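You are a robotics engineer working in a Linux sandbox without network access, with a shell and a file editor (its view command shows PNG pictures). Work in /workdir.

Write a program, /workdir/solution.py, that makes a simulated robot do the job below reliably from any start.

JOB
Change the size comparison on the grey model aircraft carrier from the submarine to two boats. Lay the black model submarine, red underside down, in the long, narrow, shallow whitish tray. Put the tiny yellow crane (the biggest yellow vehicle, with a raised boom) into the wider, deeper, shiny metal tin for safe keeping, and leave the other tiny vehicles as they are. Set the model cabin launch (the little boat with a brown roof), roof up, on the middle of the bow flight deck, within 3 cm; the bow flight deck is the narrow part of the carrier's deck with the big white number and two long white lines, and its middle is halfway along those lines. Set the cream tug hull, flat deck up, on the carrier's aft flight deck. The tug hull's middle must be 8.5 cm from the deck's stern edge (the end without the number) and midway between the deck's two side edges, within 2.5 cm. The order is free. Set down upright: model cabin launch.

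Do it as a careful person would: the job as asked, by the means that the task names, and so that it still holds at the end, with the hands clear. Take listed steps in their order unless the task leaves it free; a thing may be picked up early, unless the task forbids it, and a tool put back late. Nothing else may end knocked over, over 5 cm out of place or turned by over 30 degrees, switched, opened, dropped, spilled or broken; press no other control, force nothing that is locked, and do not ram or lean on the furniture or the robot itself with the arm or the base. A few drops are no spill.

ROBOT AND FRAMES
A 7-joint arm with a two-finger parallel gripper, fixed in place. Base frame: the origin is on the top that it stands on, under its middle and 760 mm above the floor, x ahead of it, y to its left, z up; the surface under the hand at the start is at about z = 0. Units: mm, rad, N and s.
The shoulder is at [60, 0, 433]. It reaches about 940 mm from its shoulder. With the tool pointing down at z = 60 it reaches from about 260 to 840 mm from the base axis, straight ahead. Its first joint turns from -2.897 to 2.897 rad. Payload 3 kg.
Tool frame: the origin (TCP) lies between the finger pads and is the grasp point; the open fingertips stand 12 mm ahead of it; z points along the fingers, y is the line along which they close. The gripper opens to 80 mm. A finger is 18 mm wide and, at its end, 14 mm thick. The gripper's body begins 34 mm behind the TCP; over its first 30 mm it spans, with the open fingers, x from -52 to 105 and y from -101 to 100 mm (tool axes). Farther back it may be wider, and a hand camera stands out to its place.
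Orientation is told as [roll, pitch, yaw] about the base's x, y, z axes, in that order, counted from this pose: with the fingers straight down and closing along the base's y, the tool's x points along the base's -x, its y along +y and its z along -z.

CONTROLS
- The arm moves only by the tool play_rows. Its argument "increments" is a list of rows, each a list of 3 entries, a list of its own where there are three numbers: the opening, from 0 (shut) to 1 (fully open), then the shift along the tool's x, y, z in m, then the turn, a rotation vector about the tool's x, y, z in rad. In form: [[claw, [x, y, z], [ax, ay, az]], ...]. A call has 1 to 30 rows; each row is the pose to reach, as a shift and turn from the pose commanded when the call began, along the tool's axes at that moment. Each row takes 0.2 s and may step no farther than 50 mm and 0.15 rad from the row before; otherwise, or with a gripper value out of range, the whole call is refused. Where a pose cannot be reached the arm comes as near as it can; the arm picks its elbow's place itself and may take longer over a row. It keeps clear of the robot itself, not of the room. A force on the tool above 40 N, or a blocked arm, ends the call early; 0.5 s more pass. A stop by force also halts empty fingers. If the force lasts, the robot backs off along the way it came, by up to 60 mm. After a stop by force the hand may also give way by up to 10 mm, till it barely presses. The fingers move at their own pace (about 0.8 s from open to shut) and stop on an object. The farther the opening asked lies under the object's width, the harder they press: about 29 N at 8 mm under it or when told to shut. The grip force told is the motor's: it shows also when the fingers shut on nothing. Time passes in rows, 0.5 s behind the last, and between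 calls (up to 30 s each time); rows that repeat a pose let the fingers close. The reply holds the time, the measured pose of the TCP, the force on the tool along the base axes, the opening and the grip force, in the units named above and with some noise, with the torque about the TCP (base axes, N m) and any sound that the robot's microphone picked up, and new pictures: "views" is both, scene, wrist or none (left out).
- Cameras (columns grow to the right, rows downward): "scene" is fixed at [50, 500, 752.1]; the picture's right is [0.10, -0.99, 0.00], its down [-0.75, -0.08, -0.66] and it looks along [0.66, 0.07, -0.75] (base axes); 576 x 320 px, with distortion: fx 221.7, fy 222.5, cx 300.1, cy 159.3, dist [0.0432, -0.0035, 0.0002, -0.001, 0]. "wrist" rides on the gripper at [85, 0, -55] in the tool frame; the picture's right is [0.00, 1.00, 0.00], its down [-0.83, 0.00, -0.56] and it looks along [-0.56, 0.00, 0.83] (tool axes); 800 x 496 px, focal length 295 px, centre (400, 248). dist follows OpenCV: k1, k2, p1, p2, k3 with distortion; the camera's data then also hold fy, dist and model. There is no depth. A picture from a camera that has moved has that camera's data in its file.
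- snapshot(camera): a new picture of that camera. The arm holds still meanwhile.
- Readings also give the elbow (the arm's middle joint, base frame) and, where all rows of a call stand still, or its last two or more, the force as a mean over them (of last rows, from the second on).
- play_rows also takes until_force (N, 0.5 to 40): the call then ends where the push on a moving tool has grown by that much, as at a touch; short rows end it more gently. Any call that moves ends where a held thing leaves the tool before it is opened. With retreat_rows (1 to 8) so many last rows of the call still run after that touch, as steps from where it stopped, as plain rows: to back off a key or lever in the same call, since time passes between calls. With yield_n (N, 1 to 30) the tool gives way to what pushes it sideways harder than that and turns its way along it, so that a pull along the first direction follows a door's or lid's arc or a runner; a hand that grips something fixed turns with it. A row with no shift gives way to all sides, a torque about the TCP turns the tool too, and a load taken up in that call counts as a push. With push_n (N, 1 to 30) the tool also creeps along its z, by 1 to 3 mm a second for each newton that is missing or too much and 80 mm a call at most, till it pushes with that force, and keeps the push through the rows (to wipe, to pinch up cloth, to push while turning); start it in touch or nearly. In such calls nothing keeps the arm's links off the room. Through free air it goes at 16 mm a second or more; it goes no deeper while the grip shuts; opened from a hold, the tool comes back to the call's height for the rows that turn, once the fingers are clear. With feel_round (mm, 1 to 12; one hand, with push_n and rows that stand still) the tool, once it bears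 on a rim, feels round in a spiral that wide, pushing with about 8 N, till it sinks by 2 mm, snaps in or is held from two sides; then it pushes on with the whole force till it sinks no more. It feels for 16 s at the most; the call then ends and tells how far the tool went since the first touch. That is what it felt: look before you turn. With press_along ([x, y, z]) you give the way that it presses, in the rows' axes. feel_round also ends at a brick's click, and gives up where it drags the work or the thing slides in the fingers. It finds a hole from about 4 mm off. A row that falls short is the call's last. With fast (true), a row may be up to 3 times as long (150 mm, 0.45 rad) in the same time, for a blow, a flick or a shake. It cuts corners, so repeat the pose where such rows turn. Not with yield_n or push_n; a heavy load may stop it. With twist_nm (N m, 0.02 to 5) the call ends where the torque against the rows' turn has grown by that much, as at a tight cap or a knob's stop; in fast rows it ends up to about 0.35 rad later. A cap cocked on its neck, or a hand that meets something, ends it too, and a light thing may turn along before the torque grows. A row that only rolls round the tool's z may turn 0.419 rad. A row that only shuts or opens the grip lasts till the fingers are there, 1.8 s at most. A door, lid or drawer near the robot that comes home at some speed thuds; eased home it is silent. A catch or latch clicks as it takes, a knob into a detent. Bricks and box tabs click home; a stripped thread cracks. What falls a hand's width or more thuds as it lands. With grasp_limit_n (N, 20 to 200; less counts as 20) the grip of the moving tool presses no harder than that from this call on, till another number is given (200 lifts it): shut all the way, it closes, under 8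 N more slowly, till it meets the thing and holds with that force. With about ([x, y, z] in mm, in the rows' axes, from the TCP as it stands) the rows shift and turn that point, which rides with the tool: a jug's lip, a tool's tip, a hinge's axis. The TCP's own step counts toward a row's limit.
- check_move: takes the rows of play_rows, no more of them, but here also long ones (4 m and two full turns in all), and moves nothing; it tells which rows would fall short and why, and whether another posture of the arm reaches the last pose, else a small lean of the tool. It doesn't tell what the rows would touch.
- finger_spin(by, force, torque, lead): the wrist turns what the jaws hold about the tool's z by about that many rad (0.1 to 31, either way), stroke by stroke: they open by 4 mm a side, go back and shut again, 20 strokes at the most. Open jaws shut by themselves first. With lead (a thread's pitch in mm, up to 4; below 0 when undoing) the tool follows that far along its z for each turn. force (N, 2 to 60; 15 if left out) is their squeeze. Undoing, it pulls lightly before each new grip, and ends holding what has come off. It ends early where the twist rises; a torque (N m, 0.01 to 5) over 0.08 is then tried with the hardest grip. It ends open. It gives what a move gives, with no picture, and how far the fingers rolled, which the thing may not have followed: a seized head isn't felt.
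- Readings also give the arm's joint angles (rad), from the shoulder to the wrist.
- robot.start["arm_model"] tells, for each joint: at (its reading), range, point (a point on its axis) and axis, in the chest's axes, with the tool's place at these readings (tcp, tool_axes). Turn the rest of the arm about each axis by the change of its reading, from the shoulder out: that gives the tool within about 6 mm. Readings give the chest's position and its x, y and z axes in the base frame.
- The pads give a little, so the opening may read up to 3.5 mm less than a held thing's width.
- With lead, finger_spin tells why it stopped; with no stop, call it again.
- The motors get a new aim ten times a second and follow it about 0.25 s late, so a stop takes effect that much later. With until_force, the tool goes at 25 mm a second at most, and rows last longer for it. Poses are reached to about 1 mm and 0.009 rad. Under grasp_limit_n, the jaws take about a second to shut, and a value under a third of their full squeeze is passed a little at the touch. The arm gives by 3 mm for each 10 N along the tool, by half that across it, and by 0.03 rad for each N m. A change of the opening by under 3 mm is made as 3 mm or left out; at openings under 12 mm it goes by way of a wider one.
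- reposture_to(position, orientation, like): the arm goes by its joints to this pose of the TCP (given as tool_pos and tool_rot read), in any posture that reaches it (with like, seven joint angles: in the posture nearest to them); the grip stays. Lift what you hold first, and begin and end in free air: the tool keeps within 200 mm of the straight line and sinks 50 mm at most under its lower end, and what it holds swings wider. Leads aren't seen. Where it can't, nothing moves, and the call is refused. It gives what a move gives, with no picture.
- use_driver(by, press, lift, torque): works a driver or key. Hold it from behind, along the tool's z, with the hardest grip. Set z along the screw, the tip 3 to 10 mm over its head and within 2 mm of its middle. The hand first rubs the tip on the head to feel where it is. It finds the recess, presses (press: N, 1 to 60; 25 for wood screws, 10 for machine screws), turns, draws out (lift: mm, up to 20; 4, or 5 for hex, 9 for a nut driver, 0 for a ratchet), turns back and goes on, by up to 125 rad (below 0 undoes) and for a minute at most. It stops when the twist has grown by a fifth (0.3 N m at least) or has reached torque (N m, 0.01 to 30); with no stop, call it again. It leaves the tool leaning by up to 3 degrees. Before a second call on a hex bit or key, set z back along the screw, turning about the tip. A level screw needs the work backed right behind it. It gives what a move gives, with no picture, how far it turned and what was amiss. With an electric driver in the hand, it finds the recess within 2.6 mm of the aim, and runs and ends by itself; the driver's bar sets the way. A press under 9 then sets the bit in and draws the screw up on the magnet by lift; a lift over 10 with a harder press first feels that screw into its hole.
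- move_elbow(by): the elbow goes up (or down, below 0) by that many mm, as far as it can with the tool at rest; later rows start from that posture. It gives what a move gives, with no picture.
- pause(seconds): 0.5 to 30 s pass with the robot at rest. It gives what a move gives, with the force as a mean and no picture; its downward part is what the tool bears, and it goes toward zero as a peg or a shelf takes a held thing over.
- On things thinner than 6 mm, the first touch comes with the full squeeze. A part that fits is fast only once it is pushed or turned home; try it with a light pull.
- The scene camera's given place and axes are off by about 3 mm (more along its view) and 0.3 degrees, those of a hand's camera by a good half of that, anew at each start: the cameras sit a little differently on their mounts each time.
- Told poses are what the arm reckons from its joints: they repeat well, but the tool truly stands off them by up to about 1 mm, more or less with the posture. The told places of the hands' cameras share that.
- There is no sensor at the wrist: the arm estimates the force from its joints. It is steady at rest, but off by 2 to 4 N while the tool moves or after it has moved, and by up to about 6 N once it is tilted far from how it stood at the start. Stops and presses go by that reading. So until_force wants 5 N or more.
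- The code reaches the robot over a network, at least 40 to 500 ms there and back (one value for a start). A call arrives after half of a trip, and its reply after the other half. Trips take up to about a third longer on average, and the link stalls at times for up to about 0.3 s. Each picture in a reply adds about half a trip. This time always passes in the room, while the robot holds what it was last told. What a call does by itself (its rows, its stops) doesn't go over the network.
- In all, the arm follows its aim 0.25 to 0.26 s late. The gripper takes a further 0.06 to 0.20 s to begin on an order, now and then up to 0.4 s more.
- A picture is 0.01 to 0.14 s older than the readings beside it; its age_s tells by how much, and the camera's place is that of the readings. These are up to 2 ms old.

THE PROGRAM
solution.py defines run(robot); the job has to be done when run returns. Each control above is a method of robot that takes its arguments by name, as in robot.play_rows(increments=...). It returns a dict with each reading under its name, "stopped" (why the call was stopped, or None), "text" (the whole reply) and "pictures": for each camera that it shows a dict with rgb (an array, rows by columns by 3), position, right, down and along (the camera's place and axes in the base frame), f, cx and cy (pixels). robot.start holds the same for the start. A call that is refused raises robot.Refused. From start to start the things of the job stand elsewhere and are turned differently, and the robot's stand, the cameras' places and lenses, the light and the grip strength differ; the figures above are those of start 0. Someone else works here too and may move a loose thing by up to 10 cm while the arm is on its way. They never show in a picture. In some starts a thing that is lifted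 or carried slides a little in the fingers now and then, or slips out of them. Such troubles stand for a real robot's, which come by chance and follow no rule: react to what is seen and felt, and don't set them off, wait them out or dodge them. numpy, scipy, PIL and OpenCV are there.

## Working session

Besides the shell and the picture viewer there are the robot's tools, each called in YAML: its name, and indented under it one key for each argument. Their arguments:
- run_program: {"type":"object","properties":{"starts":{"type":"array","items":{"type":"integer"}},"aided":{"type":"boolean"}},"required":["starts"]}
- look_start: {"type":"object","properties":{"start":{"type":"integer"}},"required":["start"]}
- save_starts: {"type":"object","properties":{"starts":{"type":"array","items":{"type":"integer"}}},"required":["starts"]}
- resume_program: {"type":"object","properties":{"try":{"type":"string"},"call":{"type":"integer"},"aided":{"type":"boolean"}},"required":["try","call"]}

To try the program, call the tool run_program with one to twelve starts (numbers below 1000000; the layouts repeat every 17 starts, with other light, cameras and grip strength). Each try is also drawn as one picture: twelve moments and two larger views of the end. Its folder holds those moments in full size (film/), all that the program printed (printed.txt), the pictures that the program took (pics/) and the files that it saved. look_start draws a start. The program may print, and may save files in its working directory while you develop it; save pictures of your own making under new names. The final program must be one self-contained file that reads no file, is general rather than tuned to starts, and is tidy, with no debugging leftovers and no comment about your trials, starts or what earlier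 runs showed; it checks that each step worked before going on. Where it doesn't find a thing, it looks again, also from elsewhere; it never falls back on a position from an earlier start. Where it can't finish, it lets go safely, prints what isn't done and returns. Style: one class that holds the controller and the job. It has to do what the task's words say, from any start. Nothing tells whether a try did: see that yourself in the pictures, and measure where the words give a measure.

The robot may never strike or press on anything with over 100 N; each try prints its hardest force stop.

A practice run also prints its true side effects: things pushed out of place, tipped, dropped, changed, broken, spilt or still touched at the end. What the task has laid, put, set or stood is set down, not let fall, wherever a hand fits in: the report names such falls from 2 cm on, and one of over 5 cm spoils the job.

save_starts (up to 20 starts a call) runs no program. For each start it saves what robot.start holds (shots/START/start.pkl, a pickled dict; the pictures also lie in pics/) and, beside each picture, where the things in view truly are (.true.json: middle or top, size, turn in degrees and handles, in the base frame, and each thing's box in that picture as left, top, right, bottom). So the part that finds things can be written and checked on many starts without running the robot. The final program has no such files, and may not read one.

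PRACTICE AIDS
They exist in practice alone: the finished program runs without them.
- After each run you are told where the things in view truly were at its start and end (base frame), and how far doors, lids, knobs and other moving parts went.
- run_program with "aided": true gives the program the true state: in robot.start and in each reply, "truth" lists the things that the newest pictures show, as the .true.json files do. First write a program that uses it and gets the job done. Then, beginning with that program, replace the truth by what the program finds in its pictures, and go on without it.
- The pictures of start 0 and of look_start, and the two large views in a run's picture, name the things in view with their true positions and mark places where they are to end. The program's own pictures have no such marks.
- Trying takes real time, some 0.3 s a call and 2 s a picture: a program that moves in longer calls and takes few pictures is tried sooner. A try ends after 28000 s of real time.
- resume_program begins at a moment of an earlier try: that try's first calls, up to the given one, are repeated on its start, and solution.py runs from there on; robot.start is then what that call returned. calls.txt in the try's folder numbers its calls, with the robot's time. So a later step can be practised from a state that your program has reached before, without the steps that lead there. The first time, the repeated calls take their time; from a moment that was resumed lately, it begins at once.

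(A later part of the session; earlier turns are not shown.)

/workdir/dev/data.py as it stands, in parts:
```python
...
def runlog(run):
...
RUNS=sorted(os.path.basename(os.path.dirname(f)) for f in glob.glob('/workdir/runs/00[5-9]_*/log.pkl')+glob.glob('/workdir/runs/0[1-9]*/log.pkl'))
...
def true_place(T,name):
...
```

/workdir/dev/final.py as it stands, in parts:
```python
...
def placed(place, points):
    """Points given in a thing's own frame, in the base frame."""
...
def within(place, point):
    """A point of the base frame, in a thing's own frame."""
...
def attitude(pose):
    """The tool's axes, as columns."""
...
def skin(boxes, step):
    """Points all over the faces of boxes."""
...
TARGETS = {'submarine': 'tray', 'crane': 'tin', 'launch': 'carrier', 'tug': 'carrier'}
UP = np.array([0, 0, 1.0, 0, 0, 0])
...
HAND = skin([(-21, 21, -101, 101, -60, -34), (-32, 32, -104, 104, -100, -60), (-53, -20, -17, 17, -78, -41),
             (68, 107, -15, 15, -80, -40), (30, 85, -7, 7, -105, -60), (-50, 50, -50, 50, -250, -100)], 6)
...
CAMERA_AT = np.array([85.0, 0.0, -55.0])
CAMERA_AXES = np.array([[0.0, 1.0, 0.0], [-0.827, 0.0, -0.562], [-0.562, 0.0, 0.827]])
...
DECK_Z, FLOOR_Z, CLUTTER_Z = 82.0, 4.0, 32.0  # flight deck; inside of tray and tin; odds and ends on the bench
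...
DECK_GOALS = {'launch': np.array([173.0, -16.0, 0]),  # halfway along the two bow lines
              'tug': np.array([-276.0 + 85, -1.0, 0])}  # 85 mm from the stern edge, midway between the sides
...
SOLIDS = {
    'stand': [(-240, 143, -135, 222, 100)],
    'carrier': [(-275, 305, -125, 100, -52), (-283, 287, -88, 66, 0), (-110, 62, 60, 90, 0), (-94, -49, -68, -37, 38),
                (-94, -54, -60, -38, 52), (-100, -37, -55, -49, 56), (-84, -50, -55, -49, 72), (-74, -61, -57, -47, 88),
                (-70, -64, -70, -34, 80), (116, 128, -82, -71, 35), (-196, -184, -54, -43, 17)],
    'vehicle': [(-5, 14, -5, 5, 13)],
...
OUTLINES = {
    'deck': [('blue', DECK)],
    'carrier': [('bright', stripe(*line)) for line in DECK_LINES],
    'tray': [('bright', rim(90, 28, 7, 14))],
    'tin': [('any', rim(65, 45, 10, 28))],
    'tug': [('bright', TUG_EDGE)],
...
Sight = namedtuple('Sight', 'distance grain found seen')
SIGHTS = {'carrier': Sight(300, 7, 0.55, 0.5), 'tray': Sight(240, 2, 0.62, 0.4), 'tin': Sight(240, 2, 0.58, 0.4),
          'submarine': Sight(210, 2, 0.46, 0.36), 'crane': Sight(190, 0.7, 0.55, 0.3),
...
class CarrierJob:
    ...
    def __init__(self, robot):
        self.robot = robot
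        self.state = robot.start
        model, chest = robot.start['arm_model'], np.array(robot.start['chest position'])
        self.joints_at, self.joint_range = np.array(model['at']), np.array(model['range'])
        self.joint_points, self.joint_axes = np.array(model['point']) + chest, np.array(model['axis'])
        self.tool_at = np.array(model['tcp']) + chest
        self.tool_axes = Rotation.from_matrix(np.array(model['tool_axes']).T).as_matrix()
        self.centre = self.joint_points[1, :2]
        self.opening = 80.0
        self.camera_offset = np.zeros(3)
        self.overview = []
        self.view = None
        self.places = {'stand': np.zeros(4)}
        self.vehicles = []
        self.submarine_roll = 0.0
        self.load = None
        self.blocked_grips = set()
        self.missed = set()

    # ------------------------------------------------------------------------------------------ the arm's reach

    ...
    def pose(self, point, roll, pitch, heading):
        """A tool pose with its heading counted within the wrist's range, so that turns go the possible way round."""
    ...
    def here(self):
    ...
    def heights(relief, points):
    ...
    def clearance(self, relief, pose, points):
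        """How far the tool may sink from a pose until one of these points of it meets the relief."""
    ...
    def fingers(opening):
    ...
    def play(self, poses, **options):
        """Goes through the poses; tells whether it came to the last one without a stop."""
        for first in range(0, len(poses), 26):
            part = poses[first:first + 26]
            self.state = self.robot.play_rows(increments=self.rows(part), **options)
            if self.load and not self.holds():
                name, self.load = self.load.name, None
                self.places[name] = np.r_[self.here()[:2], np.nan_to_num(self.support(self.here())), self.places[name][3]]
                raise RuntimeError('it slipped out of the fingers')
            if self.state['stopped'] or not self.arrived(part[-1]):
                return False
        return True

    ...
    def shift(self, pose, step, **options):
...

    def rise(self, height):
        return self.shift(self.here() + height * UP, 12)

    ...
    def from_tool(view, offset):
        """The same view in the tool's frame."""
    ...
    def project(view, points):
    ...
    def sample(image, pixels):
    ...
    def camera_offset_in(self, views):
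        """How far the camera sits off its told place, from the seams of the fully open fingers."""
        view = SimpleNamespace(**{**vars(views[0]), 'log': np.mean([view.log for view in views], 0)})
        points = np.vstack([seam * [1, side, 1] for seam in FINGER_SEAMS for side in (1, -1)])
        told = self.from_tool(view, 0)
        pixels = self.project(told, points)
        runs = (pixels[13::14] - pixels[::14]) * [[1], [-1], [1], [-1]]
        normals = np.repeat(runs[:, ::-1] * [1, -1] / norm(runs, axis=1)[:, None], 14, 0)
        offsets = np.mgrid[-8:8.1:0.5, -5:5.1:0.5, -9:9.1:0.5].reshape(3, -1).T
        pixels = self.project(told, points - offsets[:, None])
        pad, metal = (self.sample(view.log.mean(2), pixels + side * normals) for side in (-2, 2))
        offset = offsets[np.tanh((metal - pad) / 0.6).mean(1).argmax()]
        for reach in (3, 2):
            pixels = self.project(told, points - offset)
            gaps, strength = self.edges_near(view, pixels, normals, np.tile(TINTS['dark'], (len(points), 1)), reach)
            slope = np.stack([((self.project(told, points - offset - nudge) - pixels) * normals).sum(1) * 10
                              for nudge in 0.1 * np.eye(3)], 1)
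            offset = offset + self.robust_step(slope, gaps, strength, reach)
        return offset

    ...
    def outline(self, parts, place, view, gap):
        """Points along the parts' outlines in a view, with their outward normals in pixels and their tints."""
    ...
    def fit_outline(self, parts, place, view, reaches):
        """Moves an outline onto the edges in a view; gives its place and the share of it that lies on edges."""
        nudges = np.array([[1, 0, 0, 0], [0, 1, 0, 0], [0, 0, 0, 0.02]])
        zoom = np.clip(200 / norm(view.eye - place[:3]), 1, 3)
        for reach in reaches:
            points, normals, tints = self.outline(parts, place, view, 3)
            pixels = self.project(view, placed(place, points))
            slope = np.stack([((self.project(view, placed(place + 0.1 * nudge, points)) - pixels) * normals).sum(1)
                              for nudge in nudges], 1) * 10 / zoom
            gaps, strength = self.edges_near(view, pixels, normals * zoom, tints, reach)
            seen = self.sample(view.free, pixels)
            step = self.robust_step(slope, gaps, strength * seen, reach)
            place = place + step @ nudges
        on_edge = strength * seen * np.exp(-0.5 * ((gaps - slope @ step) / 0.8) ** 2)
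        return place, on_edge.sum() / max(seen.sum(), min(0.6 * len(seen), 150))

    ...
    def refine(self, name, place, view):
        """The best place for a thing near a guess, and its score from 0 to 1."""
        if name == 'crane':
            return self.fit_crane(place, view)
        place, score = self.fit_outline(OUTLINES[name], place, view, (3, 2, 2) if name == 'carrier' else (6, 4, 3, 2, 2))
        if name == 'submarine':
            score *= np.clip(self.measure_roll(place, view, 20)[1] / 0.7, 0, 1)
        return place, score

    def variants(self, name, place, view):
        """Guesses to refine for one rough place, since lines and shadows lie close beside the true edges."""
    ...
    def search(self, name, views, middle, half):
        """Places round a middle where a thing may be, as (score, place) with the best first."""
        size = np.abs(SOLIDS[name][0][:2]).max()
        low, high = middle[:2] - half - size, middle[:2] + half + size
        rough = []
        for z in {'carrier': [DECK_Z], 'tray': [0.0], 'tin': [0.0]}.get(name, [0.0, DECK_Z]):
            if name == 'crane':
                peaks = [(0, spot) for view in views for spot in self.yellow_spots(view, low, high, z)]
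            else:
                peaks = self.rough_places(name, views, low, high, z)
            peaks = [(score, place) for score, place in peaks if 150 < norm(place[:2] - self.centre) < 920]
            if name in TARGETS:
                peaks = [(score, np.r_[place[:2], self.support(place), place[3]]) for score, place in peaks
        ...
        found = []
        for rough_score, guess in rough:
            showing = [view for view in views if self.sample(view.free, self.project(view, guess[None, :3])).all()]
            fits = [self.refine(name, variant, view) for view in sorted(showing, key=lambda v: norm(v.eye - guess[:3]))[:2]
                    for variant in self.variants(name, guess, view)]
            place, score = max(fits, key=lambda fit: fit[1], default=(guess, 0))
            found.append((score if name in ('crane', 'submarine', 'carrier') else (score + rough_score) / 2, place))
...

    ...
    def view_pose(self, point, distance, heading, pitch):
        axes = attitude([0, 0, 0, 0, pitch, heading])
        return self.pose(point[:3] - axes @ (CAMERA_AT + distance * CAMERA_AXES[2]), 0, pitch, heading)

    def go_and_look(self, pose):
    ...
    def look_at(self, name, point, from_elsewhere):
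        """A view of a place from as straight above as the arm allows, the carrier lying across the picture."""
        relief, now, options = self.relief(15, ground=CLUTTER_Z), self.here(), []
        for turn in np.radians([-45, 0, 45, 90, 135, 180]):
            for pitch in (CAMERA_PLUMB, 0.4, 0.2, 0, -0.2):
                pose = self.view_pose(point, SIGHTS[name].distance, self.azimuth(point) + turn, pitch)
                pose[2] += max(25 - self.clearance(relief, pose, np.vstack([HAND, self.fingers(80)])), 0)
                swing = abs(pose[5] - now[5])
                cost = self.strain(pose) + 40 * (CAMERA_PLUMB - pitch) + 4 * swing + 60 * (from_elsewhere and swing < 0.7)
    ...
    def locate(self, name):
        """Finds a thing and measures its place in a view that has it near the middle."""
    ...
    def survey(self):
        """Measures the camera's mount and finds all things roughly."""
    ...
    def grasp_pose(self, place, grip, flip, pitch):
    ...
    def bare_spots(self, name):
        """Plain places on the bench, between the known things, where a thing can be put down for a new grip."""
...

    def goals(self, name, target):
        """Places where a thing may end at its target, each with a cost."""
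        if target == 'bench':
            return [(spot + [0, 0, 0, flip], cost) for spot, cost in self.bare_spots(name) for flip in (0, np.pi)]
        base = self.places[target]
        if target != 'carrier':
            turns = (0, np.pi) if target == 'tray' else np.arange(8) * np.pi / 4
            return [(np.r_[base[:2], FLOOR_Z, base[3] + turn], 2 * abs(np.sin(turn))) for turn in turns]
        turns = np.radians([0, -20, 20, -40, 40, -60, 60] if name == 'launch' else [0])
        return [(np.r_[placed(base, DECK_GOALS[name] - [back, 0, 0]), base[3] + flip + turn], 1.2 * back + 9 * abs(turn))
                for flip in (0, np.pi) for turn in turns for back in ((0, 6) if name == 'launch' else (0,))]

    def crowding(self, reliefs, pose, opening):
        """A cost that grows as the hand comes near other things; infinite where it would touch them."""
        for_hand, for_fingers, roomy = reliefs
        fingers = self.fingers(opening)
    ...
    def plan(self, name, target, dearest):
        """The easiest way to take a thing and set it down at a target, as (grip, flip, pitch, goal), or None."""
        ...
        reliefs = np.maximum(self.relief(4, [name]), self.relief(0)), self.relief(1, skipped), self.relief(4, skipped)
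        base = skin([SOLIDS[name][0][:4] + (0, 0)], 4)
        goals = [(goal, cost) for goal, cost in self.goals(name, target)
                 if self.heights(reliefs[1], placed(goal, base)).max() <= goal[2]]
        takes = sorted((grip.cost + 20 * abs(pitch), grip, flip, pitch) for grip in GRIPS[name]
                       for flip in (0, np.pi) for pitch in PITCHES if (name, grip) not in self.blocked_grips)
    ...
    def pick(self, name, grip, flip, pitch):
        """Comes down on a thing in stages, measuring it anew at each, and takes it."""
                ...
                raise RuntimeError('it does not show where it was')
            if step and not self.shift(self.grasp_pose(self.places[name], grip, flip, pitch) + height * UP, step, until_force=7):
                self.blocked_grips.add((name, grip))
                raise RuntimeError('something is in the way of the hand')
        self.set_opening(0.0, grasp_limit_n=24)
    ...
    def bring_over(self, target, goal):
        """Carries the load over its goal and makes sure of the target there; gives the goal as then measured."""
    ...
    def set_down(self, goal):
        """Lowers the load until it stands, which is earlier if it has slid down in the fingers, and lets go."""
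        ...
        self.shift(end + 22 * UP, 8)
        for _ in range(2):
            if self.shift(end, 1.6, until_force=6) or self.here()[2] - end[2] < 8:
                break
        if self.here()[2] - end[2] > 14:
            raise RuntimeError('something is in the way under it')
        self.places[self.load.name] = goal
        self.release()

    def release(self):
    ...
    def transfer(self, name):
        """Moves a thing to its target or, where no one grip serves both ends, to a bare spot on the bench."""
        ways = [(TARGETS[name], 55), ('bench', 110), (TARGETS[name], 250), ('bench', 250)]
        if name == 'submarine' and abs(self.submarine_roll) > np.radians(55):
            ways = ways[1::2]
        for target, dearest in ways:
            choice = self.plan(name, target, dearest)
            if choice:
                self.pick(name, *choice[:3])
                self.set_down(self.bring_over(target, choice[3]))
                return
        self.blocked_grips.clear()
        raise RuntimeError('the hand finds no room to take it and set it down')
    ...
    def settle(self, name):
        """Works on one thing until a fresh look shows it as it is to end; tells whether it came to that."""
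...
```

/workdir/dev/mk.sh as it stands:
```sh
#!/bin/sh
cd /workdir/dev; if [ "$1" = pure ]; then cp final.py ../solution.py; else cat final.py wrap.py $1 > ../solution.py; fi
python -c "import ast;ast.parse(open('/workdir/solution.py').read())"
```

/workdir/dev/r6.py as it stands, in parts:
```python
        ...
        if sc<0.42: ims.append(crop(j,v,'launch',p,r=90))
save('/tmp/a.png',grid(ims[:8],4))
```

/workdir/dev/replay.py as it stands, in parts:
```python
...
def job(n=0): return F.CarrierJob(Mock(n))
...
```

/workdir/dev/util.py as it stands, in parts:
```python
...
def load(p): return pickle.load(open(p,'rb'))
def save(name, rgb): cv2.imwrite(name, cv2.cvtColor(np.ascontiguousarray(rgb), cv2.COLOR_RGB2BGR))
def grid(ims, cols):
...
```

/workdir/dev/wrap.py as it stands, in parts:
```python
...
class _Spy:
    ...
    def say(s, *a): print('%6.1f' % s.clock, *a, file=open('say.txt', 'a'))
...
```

```bash
cd /workdir/dev; cat > r9.py <<'E'
from replay import *; from util import *
from numpy.linalg import norm
def margin(j,vs):
    view=SimpleNamespace(**{**vars(vs[0]),'log':np.mean([v.log for v in vs],0)})
    points=np.vstack([seam*[1,side,1] for seam in F.FINGER_SEAMS for side in (1,-1)]); told=j.from_tool(view,0); pixels=j.project(told,points)
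    runs=(pixels[13::14]-pixels[::14])*[[1],[-1],[1],[-1]]; normals=np.repeat(runs[:,::-1]*[1,-1]/norm(runs,axis=1)[:,None],14,0)
    offsets=np.mgrid[-8:8.1:0.5,-5:5.1:0.5,-9:9.1:0.5].reshape(3,-1).T; pixels=j.project(told,points-offsets[:,None])
    pad,metal=(j.sample(view.log.mean(2),pixels+side*normals) for side in (-2,2))
    out=[]
    for sc in (np.tanh((metal-pad)/0.6).mean(1), np.tanh((metal-pad)/0.6).reshape(len(pad),4,14).mean(2).min(1), (np.tanh((metal-pad)/0.3)).mean(1)):
        o=offsets[sc.argmax()]; far=norm(offsets-o,axis=1)>3; out.append((round(float(sc.max()),2),round(float(sc[far].max()),2)))
    return out
ims=[]
for r in RUNS[24:]:
    L=runlog(r); j=job(); vs=[]
    for e in L[:4]:
        e=dict(e); e['offset']=np.zeros(3); vs.append(view(j,e))
    print(r,margin(j,vs),margin(j,vs[:1]))
    if r in('010_start1','011_start48','011_start46'):
        for v in vs[:2]: ims.append(cv2.resize(v.rgb[300:496,150:650],None,fx=1.5,fy=1.5))
save('/tmp/a.png',grid(ims,2))
E
python r9.py
```

```text
008_start0 [(0.9, 0.64), (0.84, 0.14), (0.99, 0.72)] [(0.78, 0.62), (0.64, 0.17), (0.96, 0.71)]
008_start8 [(0.93, 0.48), (0.92, 0.1), (1.0, 0.54)] [(0.93, 0.51), (0.9, 0.14), (1.0, 0.56)]
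010_start1 [(0.84, 0.61), (0.78, 0.13), (0.97, 0.74)] [(0.55, 0.53), (0.17, 0.15), (0.69, 0.67)]
010_start13 [(0.92, 0.47), (0.91, 0.1), (1.0, 0.54)] [(0.92, 0.53), (0.87, 0.14), (0.99, 0.6)]
010_start15 [(0.84, 0.47), (0.72, 0.12), (0.98, 0.54)] [(0.66, 0.43), (0.39, 0.15), (0.86, 0.51)]
010_start30 [(0.92, 0.6), (0.89, 0.14), (1.0, 0.67)] [(0.91, 0.66), (0.88, 0.23), (0.99, 0.71)]
010_start5 [(0.94, 0.58), (0.92, 0.1), (1.0, 0.67)] [(0.93, 0.64), (0.88, 0.15), (1.0, 0.71)]
010_start6 [(0.91, 0.5), (0.88, 0.11), (0.99, 0.56)] [(0.84, 0.49), (0.76, 0.12), (0.98, 0.57)]
011_start36 [(0.82, 0.6), (0.66, 0.12), (0.97, 0.69)] [(0.61, 0.55), (0.24, 0.15), (0.78, 0.68)]
011_start37 [(0.91, 0.61), (0.89, 0.13), (1.0, 0.74)] [(0.88, 0.65), (0.82, 0.16), (0.99, 0.79)]
011_start38 [(0.89, 0.49), (0.85, 0.1), (0.99, 0.55)] [(0.72, 0.43), (0.59, 0.13), (0.91, 0.52)]
011_start41 [(0.87, 0.49), (0.77, 0.12), (0.99, 0.55)] [(0.78, 0.45), (0.63, 0.13), (0.95, 0.54)]
011_start43 [(0.86, 0.47), (0.79, 0.13), (0.99, 0.55)] [(0.7, 0.42), (0.5, 0.14), (0.9, 0.51)]
011_start44 [(0.9, 0.63), (0.8, 0.14), (0.99, 0.74)] [(0.77, 0.63), (0.53, 0.15), (0.94, 0.76)]
011_start45 [(0.9, 0.52), (0.84, 0.11), (0.99, 0.59)] [(0.72, 0.45), (0.51, 0.14), (0.91, 0.57)]
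011_start46 [(0.88, 0.63), (0.81, 0.12), (0.99, 0.69)] [(0.77, 0.61), (0.68, 0.17), (0.96, 0.7)]
011_start48 [(0.75, 0.58), (0.61, 0.13), (0.94, 0.68)] [(0.48, 0.46), (0.16, 0.14), (0.59, 0.56)]
011_start50 [(0.9, 0.49), (0.86, 0.15), (0.99, 0.56)] [(0.82, 0.57), (0.73, 0.13), (0.96, 0.73)]
```

View /tmp/a.png

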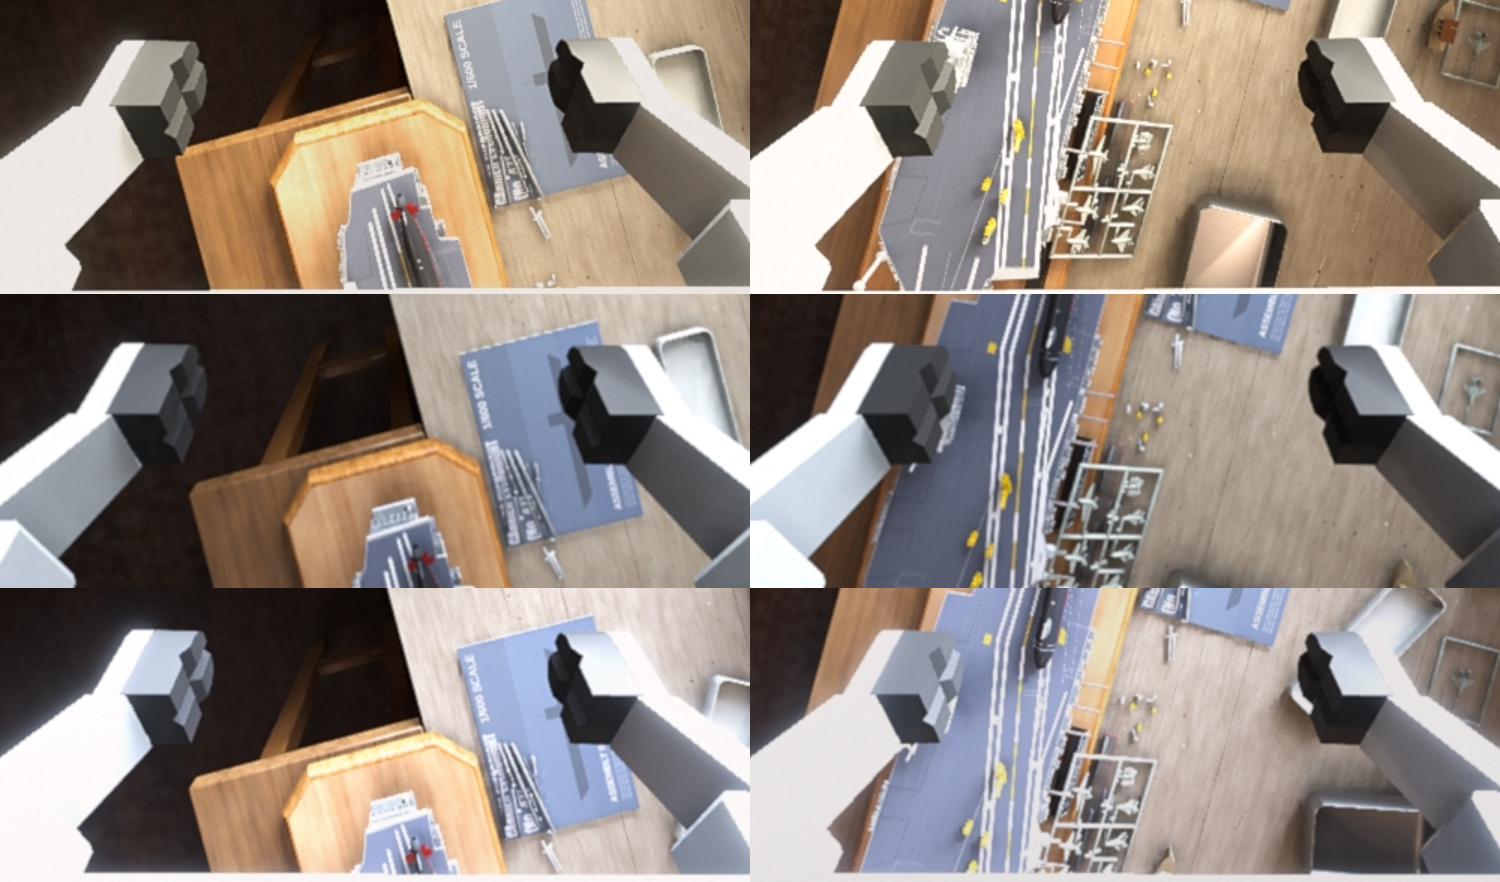

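```bash
cd /workdir/dev; python - <<'E'
s=open('final.py').read()
def rep(a,b,n=1):
    global s
    assert s.count(a)==n,(a,s.count(a)); s=s.replace(a,b)
rep("offset = offsets[np.tanh((metal - pad) / 0.6).mean(1).argmax()]","offset = offsets[np.tanh((metal - pad) / 0.6).reshape(-1, 4, 14).mean(2).min(1).argmax()]")
# per-point zoom
rep("""        zoom = np.clip(200 / norm(view.eye - place[:3]), 1, 3)
        for reach in reaches:
            points, normals, tints = self.outline(parts, place, view, 3)
""","""        for reach in reaches:
            points, normals, tints = self.outline(parts, place, view, 3)
            zoom = np.clip(200 / norm(placed(place, points) - view.eye, axis=1, keepdims=True), 1, 3)
""")
# aim beside a load
rep("""        axes = attitude([0, 0, 0, 0, pitch, heading])
        return self.pose(point[:3] - axes @ (CAMERA_AT + distance * CAMERA_AXES[2]), 0, pitch, heading)
""","""        \"\"\"The pose that has a point in the middle of the picture, or else beside the load.\"\"\"
        ray = ([0.35, -0.3, 1] if self.load else [0, 0, 1]) @ CAMERA_AXES
        return self.pose(point[:3] - attitude([0, 0, 0, 0, pitch, heading]) @ (CAMERA_AT + distance * ray), 0, pitch, heading)
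""")
rep("""                pose[2] += max(25 - self.clearance(relief, pose, np.vstack([HAND, self.fingers(80)])), 0)
""","""                pose[2] += max(25 - self.clearance(relief, pose, points), 0)
""")
rep("""        relief, now, options = self.relief(15, ground=CLUTTER_Z), self.here(), []
""","""        relief, now, options = self.relief(15, ground=CLUTTER_Z), self.here(), []
        points = np.vstack([HAND, self.fingers(80)] + (self.load.parts if self.load else []))
""")
rep("""            showing = [view for view in views if self.sample(view.free, self.project(view, guess[None, :3])).all()]
            fits = [self.refine(name, variant, view) for view in sorted(showing, key=lambda v: norm(v.eye - guess[:3]))[:2]
                    for variant in self.variants(name, guess, view)]
""","""            axis = placed(guess, np.linspace((-size, 0, 0), (size, 0, 0), 9))
            showing = [view for view in views if self.sample(view.free, self.project(view, axis)).mean() > 0.5]
            fits = [self.refine(name, variant, view) for view in sorted(showing, key=lambda v: norm(v.eye - guess[:3]))[:2]
                    for variant in self.variants(name, guess, view)]
""")
# pick: a touch at the very end is no obstacle
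rep("""            if step and not self.shift(self.grasp_pose(self.places[name], grip, flip, pitch) + height * UP, step, until_force=7):
                self.blocked_grips.add((name, grip))
""","""            if step and self.lower(self.grasp_pose(self.places[name], grip, flip, pitch) + height * UP, step) > 1.5:
                self.blocked_grips.add((name, grip))
""")
rep("""    def rise(self, height):
""","""    def lower(self, pose, step):
        \"\"\"Goes down to a pose until it touches something; gives the height left over.\"\"\"
        for _ in range(2):  # the arm's own estimate of the force can feign a touch, but hardly twice
            if self.shift(pose, step, until_force=6.5) or self.here()[2] - pose[2] < 1.5:
                break
        return self.here()[2] - pose[2]

    def rise(self, height):
""")
rep("""        for _ in range(2):
            if self.shift(end, 1.6, until_force=6) or self.here()[2] - end[2] < 8:
                break
        if self.here()[2] - end[2] > 14:
            raise RuntimeError('something is in the way under it')
        self.places[self.load.name] = goal
        self.release()
""","""        left = self.lower(end, 1.6)
        for side in (1.5, -1.5, 0) if self.load.name == 'submarine' else ():  # a finger may have met the tray's rim
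            if 2 < left < 6.5:
                aside = end + np.r_[side * attitude(end)[:, 1], 0, 0, 0]
                self.play([self.here() + 3 * UP] * 2 + [aside + (left + 3) * UP] * 2)
                left = self.lower(aside + (0 if side else left + 0.7) * UP, 1.6)
        if left > 15:
            raise RuntimeError('something is in the way under it')
        self.places[self.load.name] = goal
        self.release()
""")
rep("""        name, self.load = self.load.name, None
        width = self.state['gripper_width']
""","""        name, self.load = self.load.name, None
        self.blocked_grips.clear()
        width = self.state['gripper_width']
""")
rep("""        ways = [(TARGETS[name], 55), ('bench', 110), (TARGETS[name], 250), ('bench', 250)]
        if name == 'submarine' and abs(self.submarine_roll) > np.radians(55):
            ways = ways[1::2]
        for target, dearest in ways:
            choice = self.plan(name, target, dearest)
            if choice:
                self.pick(name, *choice[:3])
                self.set_down(self.bring_over(target, choice[3]))
                return
""","""        if not self.goals(name, TARGETS[name]):
            raise LookupError('its place is not free')
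        ways = [(TARGETS[name], 55), ('bench', 110), (TARGETS[name], 250), ('bench', 250)]
        if name == 'submarine' and abs(self.submarine_roll) > np.radians(55):
            ways = ways[1::2]
        elif name in self.staged:
            ways = ways[2:]
        for target, dearest in ways:
            choice = self.plan(name, target, dearest)
            if choice:
                self.pick(name, *choice[:3])
                self.set_down(self.bring_over(target, choice[3]))
                self.staged = {name} if target == 'bench' else set()
                return
""")
rep("        self.missed = set()\n","        self.missed = set()\n        self.staged = set()\n")
a=s.index("    def goals(self, name, target):"); b=s.index("    def crowding(")
s=s[:a]+'''    def goals(self, name, target):
        """Free places where a thing may end at its target, each with a cost."""
        if target == 'bench':
            return [(spot + [0, 0, 0, flip], cost) for spot, cost in self.bare_spots(name) for flip in (0, np.pi)]
        base = self.places[target]
        if target != 'carrier':
            turns = (0, np.pi) if target == 'tray' else np.arange(8) * np.pi / 4
            return [(np.r_[base[:2], FLOOR_Z, base[3] + turn], 2 * abs(np.sin(turn))) for turn in turns]
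        turns = np.radians([0, -20, 20, -40, 40, -60, 60] if name == 'launch' else [0])
        goals = [(np.r_[placed(base, DECK_GOALS[name] - [back, 0, 0]), base[3] + flip + turn], 1.2 * back + 9 * abs(turn))
                 for flip in (0, np.pi) for turn in turns for back in ((0, 6) if name == 'launch' else (0,))]
        relief, bottom = self.relief(1, [name]), skin([SOLIDS[name][0][:4] + (0, 0)], 4)
        return [(goal, cost) for goal, cost in goals if self.heights(relief, placed(goal, bottom)).max() <= DECK_Z]

'''+s[b:]
rep("""        base = skin([SOLIDS[name][0][:4] + (0, 0)], 4)
        goals = [(goal, cost) for goal, cost in self.goals(name, target)
                 if self.heights(reliefs[1], placed(goal, base)).max() <= goal[2]]
""","""        goals = self.goals(name, target)
""")
open('final.py','w').write(s)
E
cat > r10.py <<'E'
# tracking scores (pos / neg) for targets with a load, and things in pick stages
from replay import *
from collections import defaultdict
rng=np.random.default_rng(0); P=defaultdict(list); N=defaultdict(list); E=defaultdict(list)
for run in [r for r in RUNS if r[:3]>='008']:
    L=runlog(run); j=job(); off=j.camera_offset_in([view(j,dict(e,offset=np.zeros(3))) for e in L[:4]]); cnt=defaultdict(int)
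    for e in L:
        st,_,name=e['tag'].partition(':'); name,_,h=name.partition(':')
        if st not in ('bring_over','pick') or name not in sys.argv: continue
        k=(name,e['load']['name'] if e['load'] else h); cnt[k]+=1
        if cnt[k]>2: continue
        v=view(j,dict(e,offset=off))
        try: t=true_place(e['truth'],name)
        except KeyError: continue
        t[2]=82*(t[2]>40)
        if np.linalg.norm(t[:2]-j.places[name][:2])>10: continue
        if name=='launch': t=np.r_[F.placed(t,[-4,0,0]),t[3]]
        p,sc=j.refine(name,t+[*rng.normal(0,1,2),0,rng.normal(0,.005)],v); P[k].append(sc); E[k].append(np.abs(F.within(t,p)[:2]))
        for _ in range(8):
            a=rng.uniform(0,7) if _>1 else t[3]+_*np.pi; q=t+np.r_[rng.uniform(20,70)*np.array([np.cos(a),np.sin(a)]),0,0]; p,sc=j.refine(name,q,v)
            N[k].append(sc*(np.linalg.norm(p[:2]-q[:2])<10))
for k in sorted(P): print(k,'pos',np.sort(P[k])[:3],'%.2f'%np.median(P[k]),'neg',np.sort(N[k])[-3:],'err',np.mean(E[k],0),np.max(E[k],0))
E
python r10.py carrier tray tin tug launch submarine crane
```

```text
('carrier', 'launch') pos [0.28 0.35 0.82] 0.90 neg [0.49 0.52 0.7 ] err [0.9  0.72] [1.61 3.18]
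('carrier', 'tug') pos [0.19 0.2  0.32] 0.75 neg [0.39 0.46 0.46] err [0.92 1.34] [3.1  4.81]
('crane', '0') pos [0.62 0.65 0.67] 0.74 neg [ 0.   -0.    0.02] err [0.9  0.48] [2.49 1.03]
('crane', '32') pos [0.6  0.65 0.69] 0.78 neg [-0.   -0.    0.64] err [1.07 0.47] [3.94 1.21]
('crane', 'None') pos [0.27 0.28 0.4 ] 0.59 neg [0.17 0.24 0.41] err [0.69 0.43] [1.73 0.98]
('launch', '0') pos [0.81 0.85 0.9 ] 0.93 neg [0.35 0.39 0.4 ] err [0.58 0.51] [1.52 1.56]
('launch', '32') pos [0.79 0.82 0.86] 0.89 neg [0.29 0.29 0.33] err [0.55 0.52] [1.16 1.36]
('launch', 'None') pos [0.64 0.65 0.77] 0.87 neg [0.31 0.36 0.37] err [0.94 0.59] [3.99 3.2 ]
('submarine', '0') pos [0.16 0.55 0.56] 0.73 neg [0.26 0.37 0.37] err [1.05 0.56] [1.99 2.47]
('submarine', '32') pos [0.58 0.59 0.6 ] 0.74 neg [0.19 0.23 0.31] err [1.04 0.75] [1.74 3.32]
('submarine', 'None') pos [0.22 0.32 0.35] 0.71 neg [0.27 0.29 0.42] err [1.13 0.62] [2.95 2.92]
('tin', 'crane') pos [0.57 0.63 0.63] 0.67 neg [0.49 0.52 0.52] err [0.54 0.69] [1.89 1.97]
('tray', 'submarine') pos [0.87 0.87 0.89] 0.95 neg [0.93 0.94 0.97] err [1.12 0.42] [4.79 0.92]
('tug', '0') pos [0.65 0.66 0.66] 0.73 neg [0.35 0.37 0.37] err [1.07 0.63] [2.23 1.77]
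('tug', '32') pos [0.56 0.6  0.6 ] 0.69 neg [0.33 0.34 0.48] err [0.92 0.58] [1.89 2.02]
('tug', 'None') pos [0.62 0.69 0.69] 0.73 neg [0.38 0.47 0.52] err [1.09 0.67] [2.02 1.33]
```

```bash
cd /workdir/dev; cat > r11.py <<'E'
from replay import *
from collections import defaultdict
rng=np.random.default_rng(0); R=defaultdict(list)
for run in [r for r in RUNS if r[:3]>='008']:
    L=runlog(run); j=job(); off=j.camera_offset_in([view(j,dict(e,offset=np.zeros(3))) for e in L[:4]])
    for e in L:
        if e['tag']!='bring_over:carrier': continue
        v=view(j,dict(e,offset=off)); p0=j.places['carrier']
        for reaches in ((3,2,2),(5,3,2,2),(6,4,3,2,2)):
            p,sc=j.fit_outline(F.OUTLINES['carrier'],p0,v,reaches); R[reaches,e['load']['name'],'pos'].append(sc)
            for _ in range(6):
                a=rng.uniform(0,7) if _>1 else p0[3]+_*np.pi; q=p0+np.r_[rng.uniform(20,70)*np.array([np.cos(a),np.sin(a)]),0,0]; p,sc=j.fit_outline(F.OUTLINES['carrier'],q,v,reaches)
                R[reaches,e['load']['name'],'neg'].append(-sc*(np.linalg.norm(p[:2]-q[:2])<10))
for k in R: print(k,np.sort(R[k])[:7])
E
python r11.py
```

```text
((3, 2, 2), 'launch', 'pos') [0.37 0.81 0.84 0.88 0.89 0.89 0.89]
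((3, 2, 2), 'launch', 'neg') [-0.5  -0.5  -0.48 -0.47 -0.43 -0.4  -0.37]
((5, 3, 2, 2), 'launch', 'pos') [0.82 0.84 0.88 0.88 0.89 0.89 0.89]
((5, 3, 2, 2), 'launch', 'neg') [-0.56 -0.51 -0.45 -0.42 -0.39 -0.39 -0.32]
((6, 4, 3, 2, 2), 'launch', 'pos') [0.82 0.84 0.88 0.89 0.89 0.89 0.9 ]
((6, 4, 3, 2, 2), 'launch', 'neg') [-0.62 -0.59 -0.55 -0.53 -0.53 -0.46 -0.41]
((3, 2, 2), 'tug', 'pos') [0.54 0.65 0.66 0.73 0.74 0.75 0.75]
((3, 2, 2), 'tug', 'neg') [-0.35 -0.34 -0.34 -0.33 -0.33 -0.32 -0.32]
((5, 3, 2, 2), 'tug', 'pos') [0.65 0.66 0.73 0.74 0.75 0.75 0.76]
((5, 3, 2, 2), 'tug', 'neg') [-0.5  -0.44 -0.44 -0.41 -0.4  -0.39 -0.37]
((6, 4, 3, 2, 2), 'tug', 'pos') [0.65 0.66 0.73 0.74 0.75 0.75 0.76]
((6, 4, 3, 2, 2), 'tug', 'neg') [-0.55 -0.47 -0.42 -0.41 -0.4  -0.37 -0.37]
```

```bash
cd /workdir/dev; python - <<'E'
s=open('final.py').read()
def rep(a,b,n=1):
    global s
    assert s.count(a)==n,(a,s.count(a)); s=s.replace(a,b)
rep("place, view, (3, 2, 2) if name == 'carrier' else (6, 4, 3, 2, 2))","place, view, (6, 4, 3, 2, 2))")
rep("'carrier': Sight(300, 7, 0.55, 0.5)","'carrier': Sight(300, 7, 0.6, 0.6)")
rep("'tin': Sight(240, 2, 0.58, 0.4)","'tin': Sight(240, 2, 0.58, 0.54)")
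open('final.py','w').write(s)
E
cat > x_rim.py <<'E'

class _X(_Dev):
    def set_down(s, goal):
        if s.load.name == 'submarine':
            side = [2.0, -2.0, 4.0][int(s.robot.start['tool_pos'][0]) % 3]; s.robot.say('   TRUTH offset', side)
            goal = np.r_[placed(goal, [0, side, 0]), goal[3]]
        super().set_down(goal)
    def lower(s, pose, step):
        r = super().lower(pose, step); s.robot.say('   check lower left %.1f' % r); return r
    def run(s):
        s.survey(); s.settle('submarine')
        s.locate('crane'); s.locate('tin'); ch = s.plan('crane', 'tin', 99); s.pick('crane', *ch[:3]); s.locate('tin'); s.locate('carrier'); s.set_down(s.bring_over('tin', ch[3]))
def run(robot):
    np.set_printoptions(suppress=True, linewidth=200)
    spy = _Spy(robot); spy.job = _X(spy); spy.job.run()
E
./mk.sh x_rim.py
```

```text
(no output)
```

run_program:
  starts: [41,45,46,13]
  aided: true

```text
start 41: the program ran to its end; ended at 204 s after 103 calls; force stops 0; side effects: none; picture: runs/012_start41/film.png
truly, at the start (base frame, mm): model submarine middle [619.0, 215.0, 99.0], turned -87.0 degrees; weighing tray top [290.0, 170.0, 1.0], turned -88.0 degrees; tiny crash crane middle [623.0, 388.0, 92.0], turned -90.0 degrees; offcut tin middle [207.0, 454.0, 14.0], turned -82.0 degrees; model cabin launch middle [456.0, 281.0, 16.0], turned -90.0 degrees; bow flight deck top [652.0, 580.0, 82.0], turned -90.0 degrees; tug hull middle [401.0, 545.0, 10.0], turned -85.0 degrees; aft flight deck top [638.0, 215.0, 82.0], turned -90.0 degrees; booklet cover middle [464.0, 130.0, 3.0], turned to -0.0 degrees (shut 0.0, open 180.0); instruction booklet middle [464.0, 130.0, 1.0], turned -91.0 degrees; stubby thick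 light offcut middle [490.0, 162.0, 5.0], turned -90.0 degrees; thin dark sprue rod middle [497.0, 164.0, 4.0], turned -87.0 degrees; light runner with three pins middle [518.0, 155.0, 5.0], turned -90.0 degrees; plain light sprue rod middle [529.0, 140.0, 4.0], turned -90.0 degrees; long light runner with a short branch middle [508.0, 180.0, 5.0], turned -90.0 degrees; thin dark sprue rod middle [492.0, 185.0, 4.0], turned -90.0 degrees
truly, at the end (base frame, mm): model submarine middle [292.0, 170.0, 21.0], turned -88.0 degrees; weighing tray top [292.0, 170.0, 1.0], turned -88.0 degrees; tiny crash crane middle [206.0, 455.0, 14.0], turned 73.0 degrees; offcut tin middle [207.0, 454.0, 14.0], turned -82.0 degrees; model cabin launch middle [456.0, 281.0, 16.0], turned -90.0 degrees; bow flight deck top [652.0, 580.0, 82.0], turned -90.0 degrees; tug hull middle [401.0, 545.0, 10.0], turned -85.0 degrees; aft flight deck top [638.0, 215.0, 82.0], turned -90.0 degrees; frigate hull middle [180.0, 640.0, 9.0], turned -93.0 degrees; destroyer hull middle [250.0, 650.0, 9.0], turned -78.0 degrees; tiny jet middle [190.0, 222.0, 4.0], turned -90.0 degrees; spare runner middle [190.0, 220.0, 2.0], turned -90.0 degrees; weighing tray middle [292.0, 170.0, 7.0], turned -88.0 degrees; aircraft sprue middle [524.0, 456.0, 18.0], turned -90.0 degrees; sanding stick middle [531.0, 452.0, 2.0], turned -90.0 degrees; ship nameplate middle [566.0, 407.0, 26.0], turned -90.0 degrees
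truly, parts that move: booklet cover turns from 0 (shut) to 180 (open) degrees: -0 at the start, -0 to -0 on the way, -0 at the end; dial turns from 0 (shut) to 355 (open) degrees: 0 at the start, 0 to 0 on the way, 0 at the end
submarine: it does not show where it was

start 45: the program ran to its end; ended at 153 s after 82 calls; force stops 0; side effects: none; picture: runs/012_start45/film.png
truly, at the start (base frame, mm): model submarine middle [619.0, 215.0, 99.0], turned -87.0 degrees; weighing tray top [326.0, 235.0, 1.0], turned 90.0 degrees; tiny crash crane middle [623.0, 388.0, 92.0], turned -90.0 degrees; offcut tin middle [389.0, 461.0, 14.0], turned -12.0 degrees; model cabin launch middle [429.0, 291.0, 16.0], turned -90.0 degrees; bow flight deck top [652.0, 580.0, 82.0], turned -90.0 degrees; tug hull middle [427.0, 704.0, 10.0], turned -85.0 degrees; aft flight deck top [638.0, 215.0, 82.0], turned -90.0 degrees; booklet cover middle [464.0, 130.0, 3.0], turned to -0.0 degrees (shut 0.0, open 180.0); plain light sprue rod middle [529.0, 140.0, 4.0], turned -90.0 degrees; light runner with three pins middle [518.0, 155.0, 5.0], turned -90.0 degrees; stubby thick light offcut middle [490.0, 162.0, 5.0], turned -90.0 degrees; thin dark sprue rod middle [497.0, 164.0, 4.0], turned -87.0 degrees; long light runner with a short branch middle [508.0, 180.0, 5.0], turned -90.0 degrees; thin dark sprue rod middle [492.0, 185.0, 4.0], turned -90.0 degrees; long light runner with a long branch middle [497.0, 186.0, 5.0], turned -90.0 degrees
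truly, at the end (base frame, mm): model submarine middle [330.0, 235.0, 21.0], turned -91.0 degrees; tiny crash crane middle [392.0, 461.0, 14.0], turned -37.0 degrees; offcut tin middle [389.0, 461.0, 14.0], turned -12.0 degrees; model cabin launch middle [429.0, 291.0, 16.0], turned -90.0 degrees; bow flight deck top [652.0, 580.0, 82.0], turned -90.0 degrees; tug hull middle [427.0, 704.0, 10.0], turned -85.0 degrees; aft flight deck top [638.0, 215.0, 82.0], turned -90.0 degrees; tiny narrow delta jet middle [497.0, 436.0, 9.0], turned -90.0 degrees; tiny wide delta jet middle [500.0, 510.0, 8.0], turned -90.0 degrees; dark runner with a side branch middle [512.0, 455.0, 2.0], turned -90.0 degrees; aircraft sprue middle [524.0, 456.0, 18.0], turned -90.0 degrees; plain dark runner middle [523.0, 448.0, 5.0], turned -90.0 degrees; long dark runner middle [532.0, 484.0, 5.0], turned -90.0 degrees; sanding stick middle [531.0, 452.0, 2.0], turned -90.0 degrees; tiny swept-wing attack jet middle [545.0, 478.0, 26.0], turned -91.0 degrees; tiny wide-winged bomber middle [548.0, 420.0, 28.0], turned -90.0 degrees
truly, parts that move: booklet cover turns from 0 (shut) to 180 (open) degrees: -0 at the start, -0 to -0 on the way, -0 at the end; dial turns from 0 (shut) to 355 (open) degrees: 0 at the start, 0 to 0 on the way, 0 at the end
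submarine: it does not show where it was

start 46: the program ran to its end; ended at 126 s after 61 calls; force stops 0; side effects: none; picture: runs/012_start46/film.png
truly, at the start (base frame, mm): model submarine middle [619.0, 215.0, 99.0], turned -87.0 degrees; weighing tray top [310.0, 150.0, 1.0], turned -90.0 degrees; tiny crash crane middle [623.0, 388.0, 92.0], turned -90.0 degrees; offcut tin middle [387.0, 528.0, 14.0], turned -8.0 degrees; model cabin launch middle [215.0, 434.0, 16.0], turned -90.0 degrees; bow flight deck top [652.0, 580.0, 82.0], turned -90.0 degrees; tug hull middle [366.0, 684.0, 10.0], turned -85.0 degrees; aft flight deck top [638.0, 215.0, 82.0], turned -90.0 degrees; sprue corner middle [497.0, 263.0, 2.0], turned -90.0 degrees; tiny folded-wing radar plane middle [505.0, 403.0, 12.0], turned -90.0 degrees; short light pinned offcut middle [500.0, 200.0, 4.0], turned -90.0 degrees; thin dark sprue rod middle [492.0, 185.0, 4.0], turned -90.0 degrees; long light runner with a long branch middle [497.0, 186.0, 5.0], turned -90.0 degrees; weighing tray middle [310.0, 150.0, 7.0], turned -90.0 degrees; dark T-shaped runner middle [521.0, 205.0, 5.0], turned -90.0 degrees; tiny narrow delta jet middle [497.0, 436.0, 9.0], turned -90.0 degrees
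truly, at the end (base frame, mm): model submarine middle [308.0, 151.0, 21.0], turned -91.0 degrees; weighing tray top [309.0, 150.0, 1.0], turned -90.0 degrees; tiny crash crane middle [388.0, 528.0, 14.0], turned -32.0 degrees; offcut tin middle [387.0, 528.0, 14.0], turned -8.0 degrees; model cabin launch middle [215.0, 434.0, 16.0], turned -90.0 degrees; bow flight deck top [652.0, 580.0, 82.0], turned -90.0 degrees; tug hull middle [366.0, 684.0, 10.0], turned -85.0 degrees; aft flight deck top [638.0, 215.0, 82.0], turned -90.0 degrees; tiny wide delta jet middle [500.0, 510.0, 8.0], turned -90.0 degrees; tiny narrow delta jet middle [497.0, 436.0, 9.0], turned -90.0 degrees; dark runner with a side branch middle [512.0, 455.0, 2.0], turned -90.0 degrees; aircraft sprue middle [524.0, 456.0, 18.0], turned -90.0 degrees; tiny mid-size delta jet middle [545.0, 509.0, 26.0], turned -90.0 degrees; long dark runner middle [531.0, 484.0, 5.0], turned -90.0 degrees; tiny radar housing middle [543.0, 521.0, 7.0], turned -90.0 degrees; tiny swept-wing attack jet middle [545.0, 478.0, 26.0], turned -91.0 degrees
truly, parts that move: dial turns from 0 (shut) to 355 (open) degrees: 0 at the start, 0 to 0 on the way, 0 at the end; booklet cover turns from 0 (shut) to 180 (open) degrees: -0 at the start, -0 to -0 on the way, -0 at the end

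start 13: the program ran to its end; ended at 195 s after 96 calls; force stops 0; side effects: none; picture: runs/012_start13/film.png
truly, at the start (base frame, mm): model submarine middle [555.0, -321.0, 99.0], turned -132.0 degrees; weighing tray top [328.0, -99.0, 1.0], turned 49.0 degrees; tiny crash crane middle [680.0, -201.0, 92.0], turned -135.0 degrees; offcut tin middle [486.0, 96.0, 14.0], turned -31.0 degrees; model cabin launch middle [482.0, -81.0, 16.0], turned -135.0 degrees; bow flight deck top [836.0, -86.0, 82.0], turned -135.0 degrees; tug hull middle [730.0, 159.0, 10.0], turned -130.0 degrees; aft flight deck top [568.0, -334.0, 82.0], turned -135.0 degrees; tiny folded-wing radar plane middle [607.0, -107.0, 12.0], turned -135.0 degrees; tiny narrow delta jet middle [624.0, -78.0, 9.0], turned -135.0 degrees; tiny wide-winged bomber middle [649.0, -125.0, 28.0], turned -135.0 degrees; aircraft sprue middle [658.0, -83.0, 18.0], turned -135.0 degrees; tiny short-winged fighter middle [652.0, -53.0, 8.0], turned -135.0 degrees; tiny tow tractor middle [719.0, -161.0, 87.0], turned -135.0 degrees; weighing tray middle [328.0, -99.0, 7.0], turned 49.0 degrees; sprue corner middle [502.0, -201.0, 2.0], turned -135.0 degrees
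truly, at the end (base frame, mm): model submarine middle [323.0, -95.0, 21.0], turned -130.0 degrees; weighing tray top [324.0, -97.0, 1.0], turned 49.0 degrees; tiny crash crane middle [493.0, 91.0, 14.0], turned -56.0 degrees; offcut tin middle [486.0, 96.0, 14.0], turned -31.0 degrees; model cabin launch middle [482.0, -81.0, 16.0], turned -135.0 degrees; bow flight deck top [836.0, -86.0, 82.0], turned -135.0 degrees; tug hull middle [730.0, 159.0, 10.0], turned -130.0 degrees; destroyer hull middle [601.0, 248.0, 9.0], turned -123.0 degrees; frigate hull middle [544.0, 290.0, 9.0], turned -138.0 degrees; tiny short-winged fighter middle [652.0, -53.0, 8.0], turned -135.0 degrees; tiny wide delta jet middle [679.0, -28.0, 8.0], turned -135.0 degrees; dark runner with a side branch middle [648.0, -76.0, 2.0], turned -135.0 degrees; aircraft sprue middle [658.0, -83.0, 18.0], turned -135.0 degrees; plain dark runner middle [652.0, -88.0, 5.0], turned -135.0 degrees; sprue stub middle [582.0, -136.0, 2.0], turned -135.0 degrees; tiny tow tractor middle [574.0, -142.0, 4.0], turned -135.0 degrees
truly, parts that move: kitchen scale tare button slides from 0 (shut) to 2 (open) mm: -0 at the start, -0 to -0 on the way, -0 at the end; booklet cover turns from 0 (shut) to 180 (open) degrees: -0 at the start, -0 to -0 on the way, -0 at the end
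submarine: it slipped out of the fingers
```

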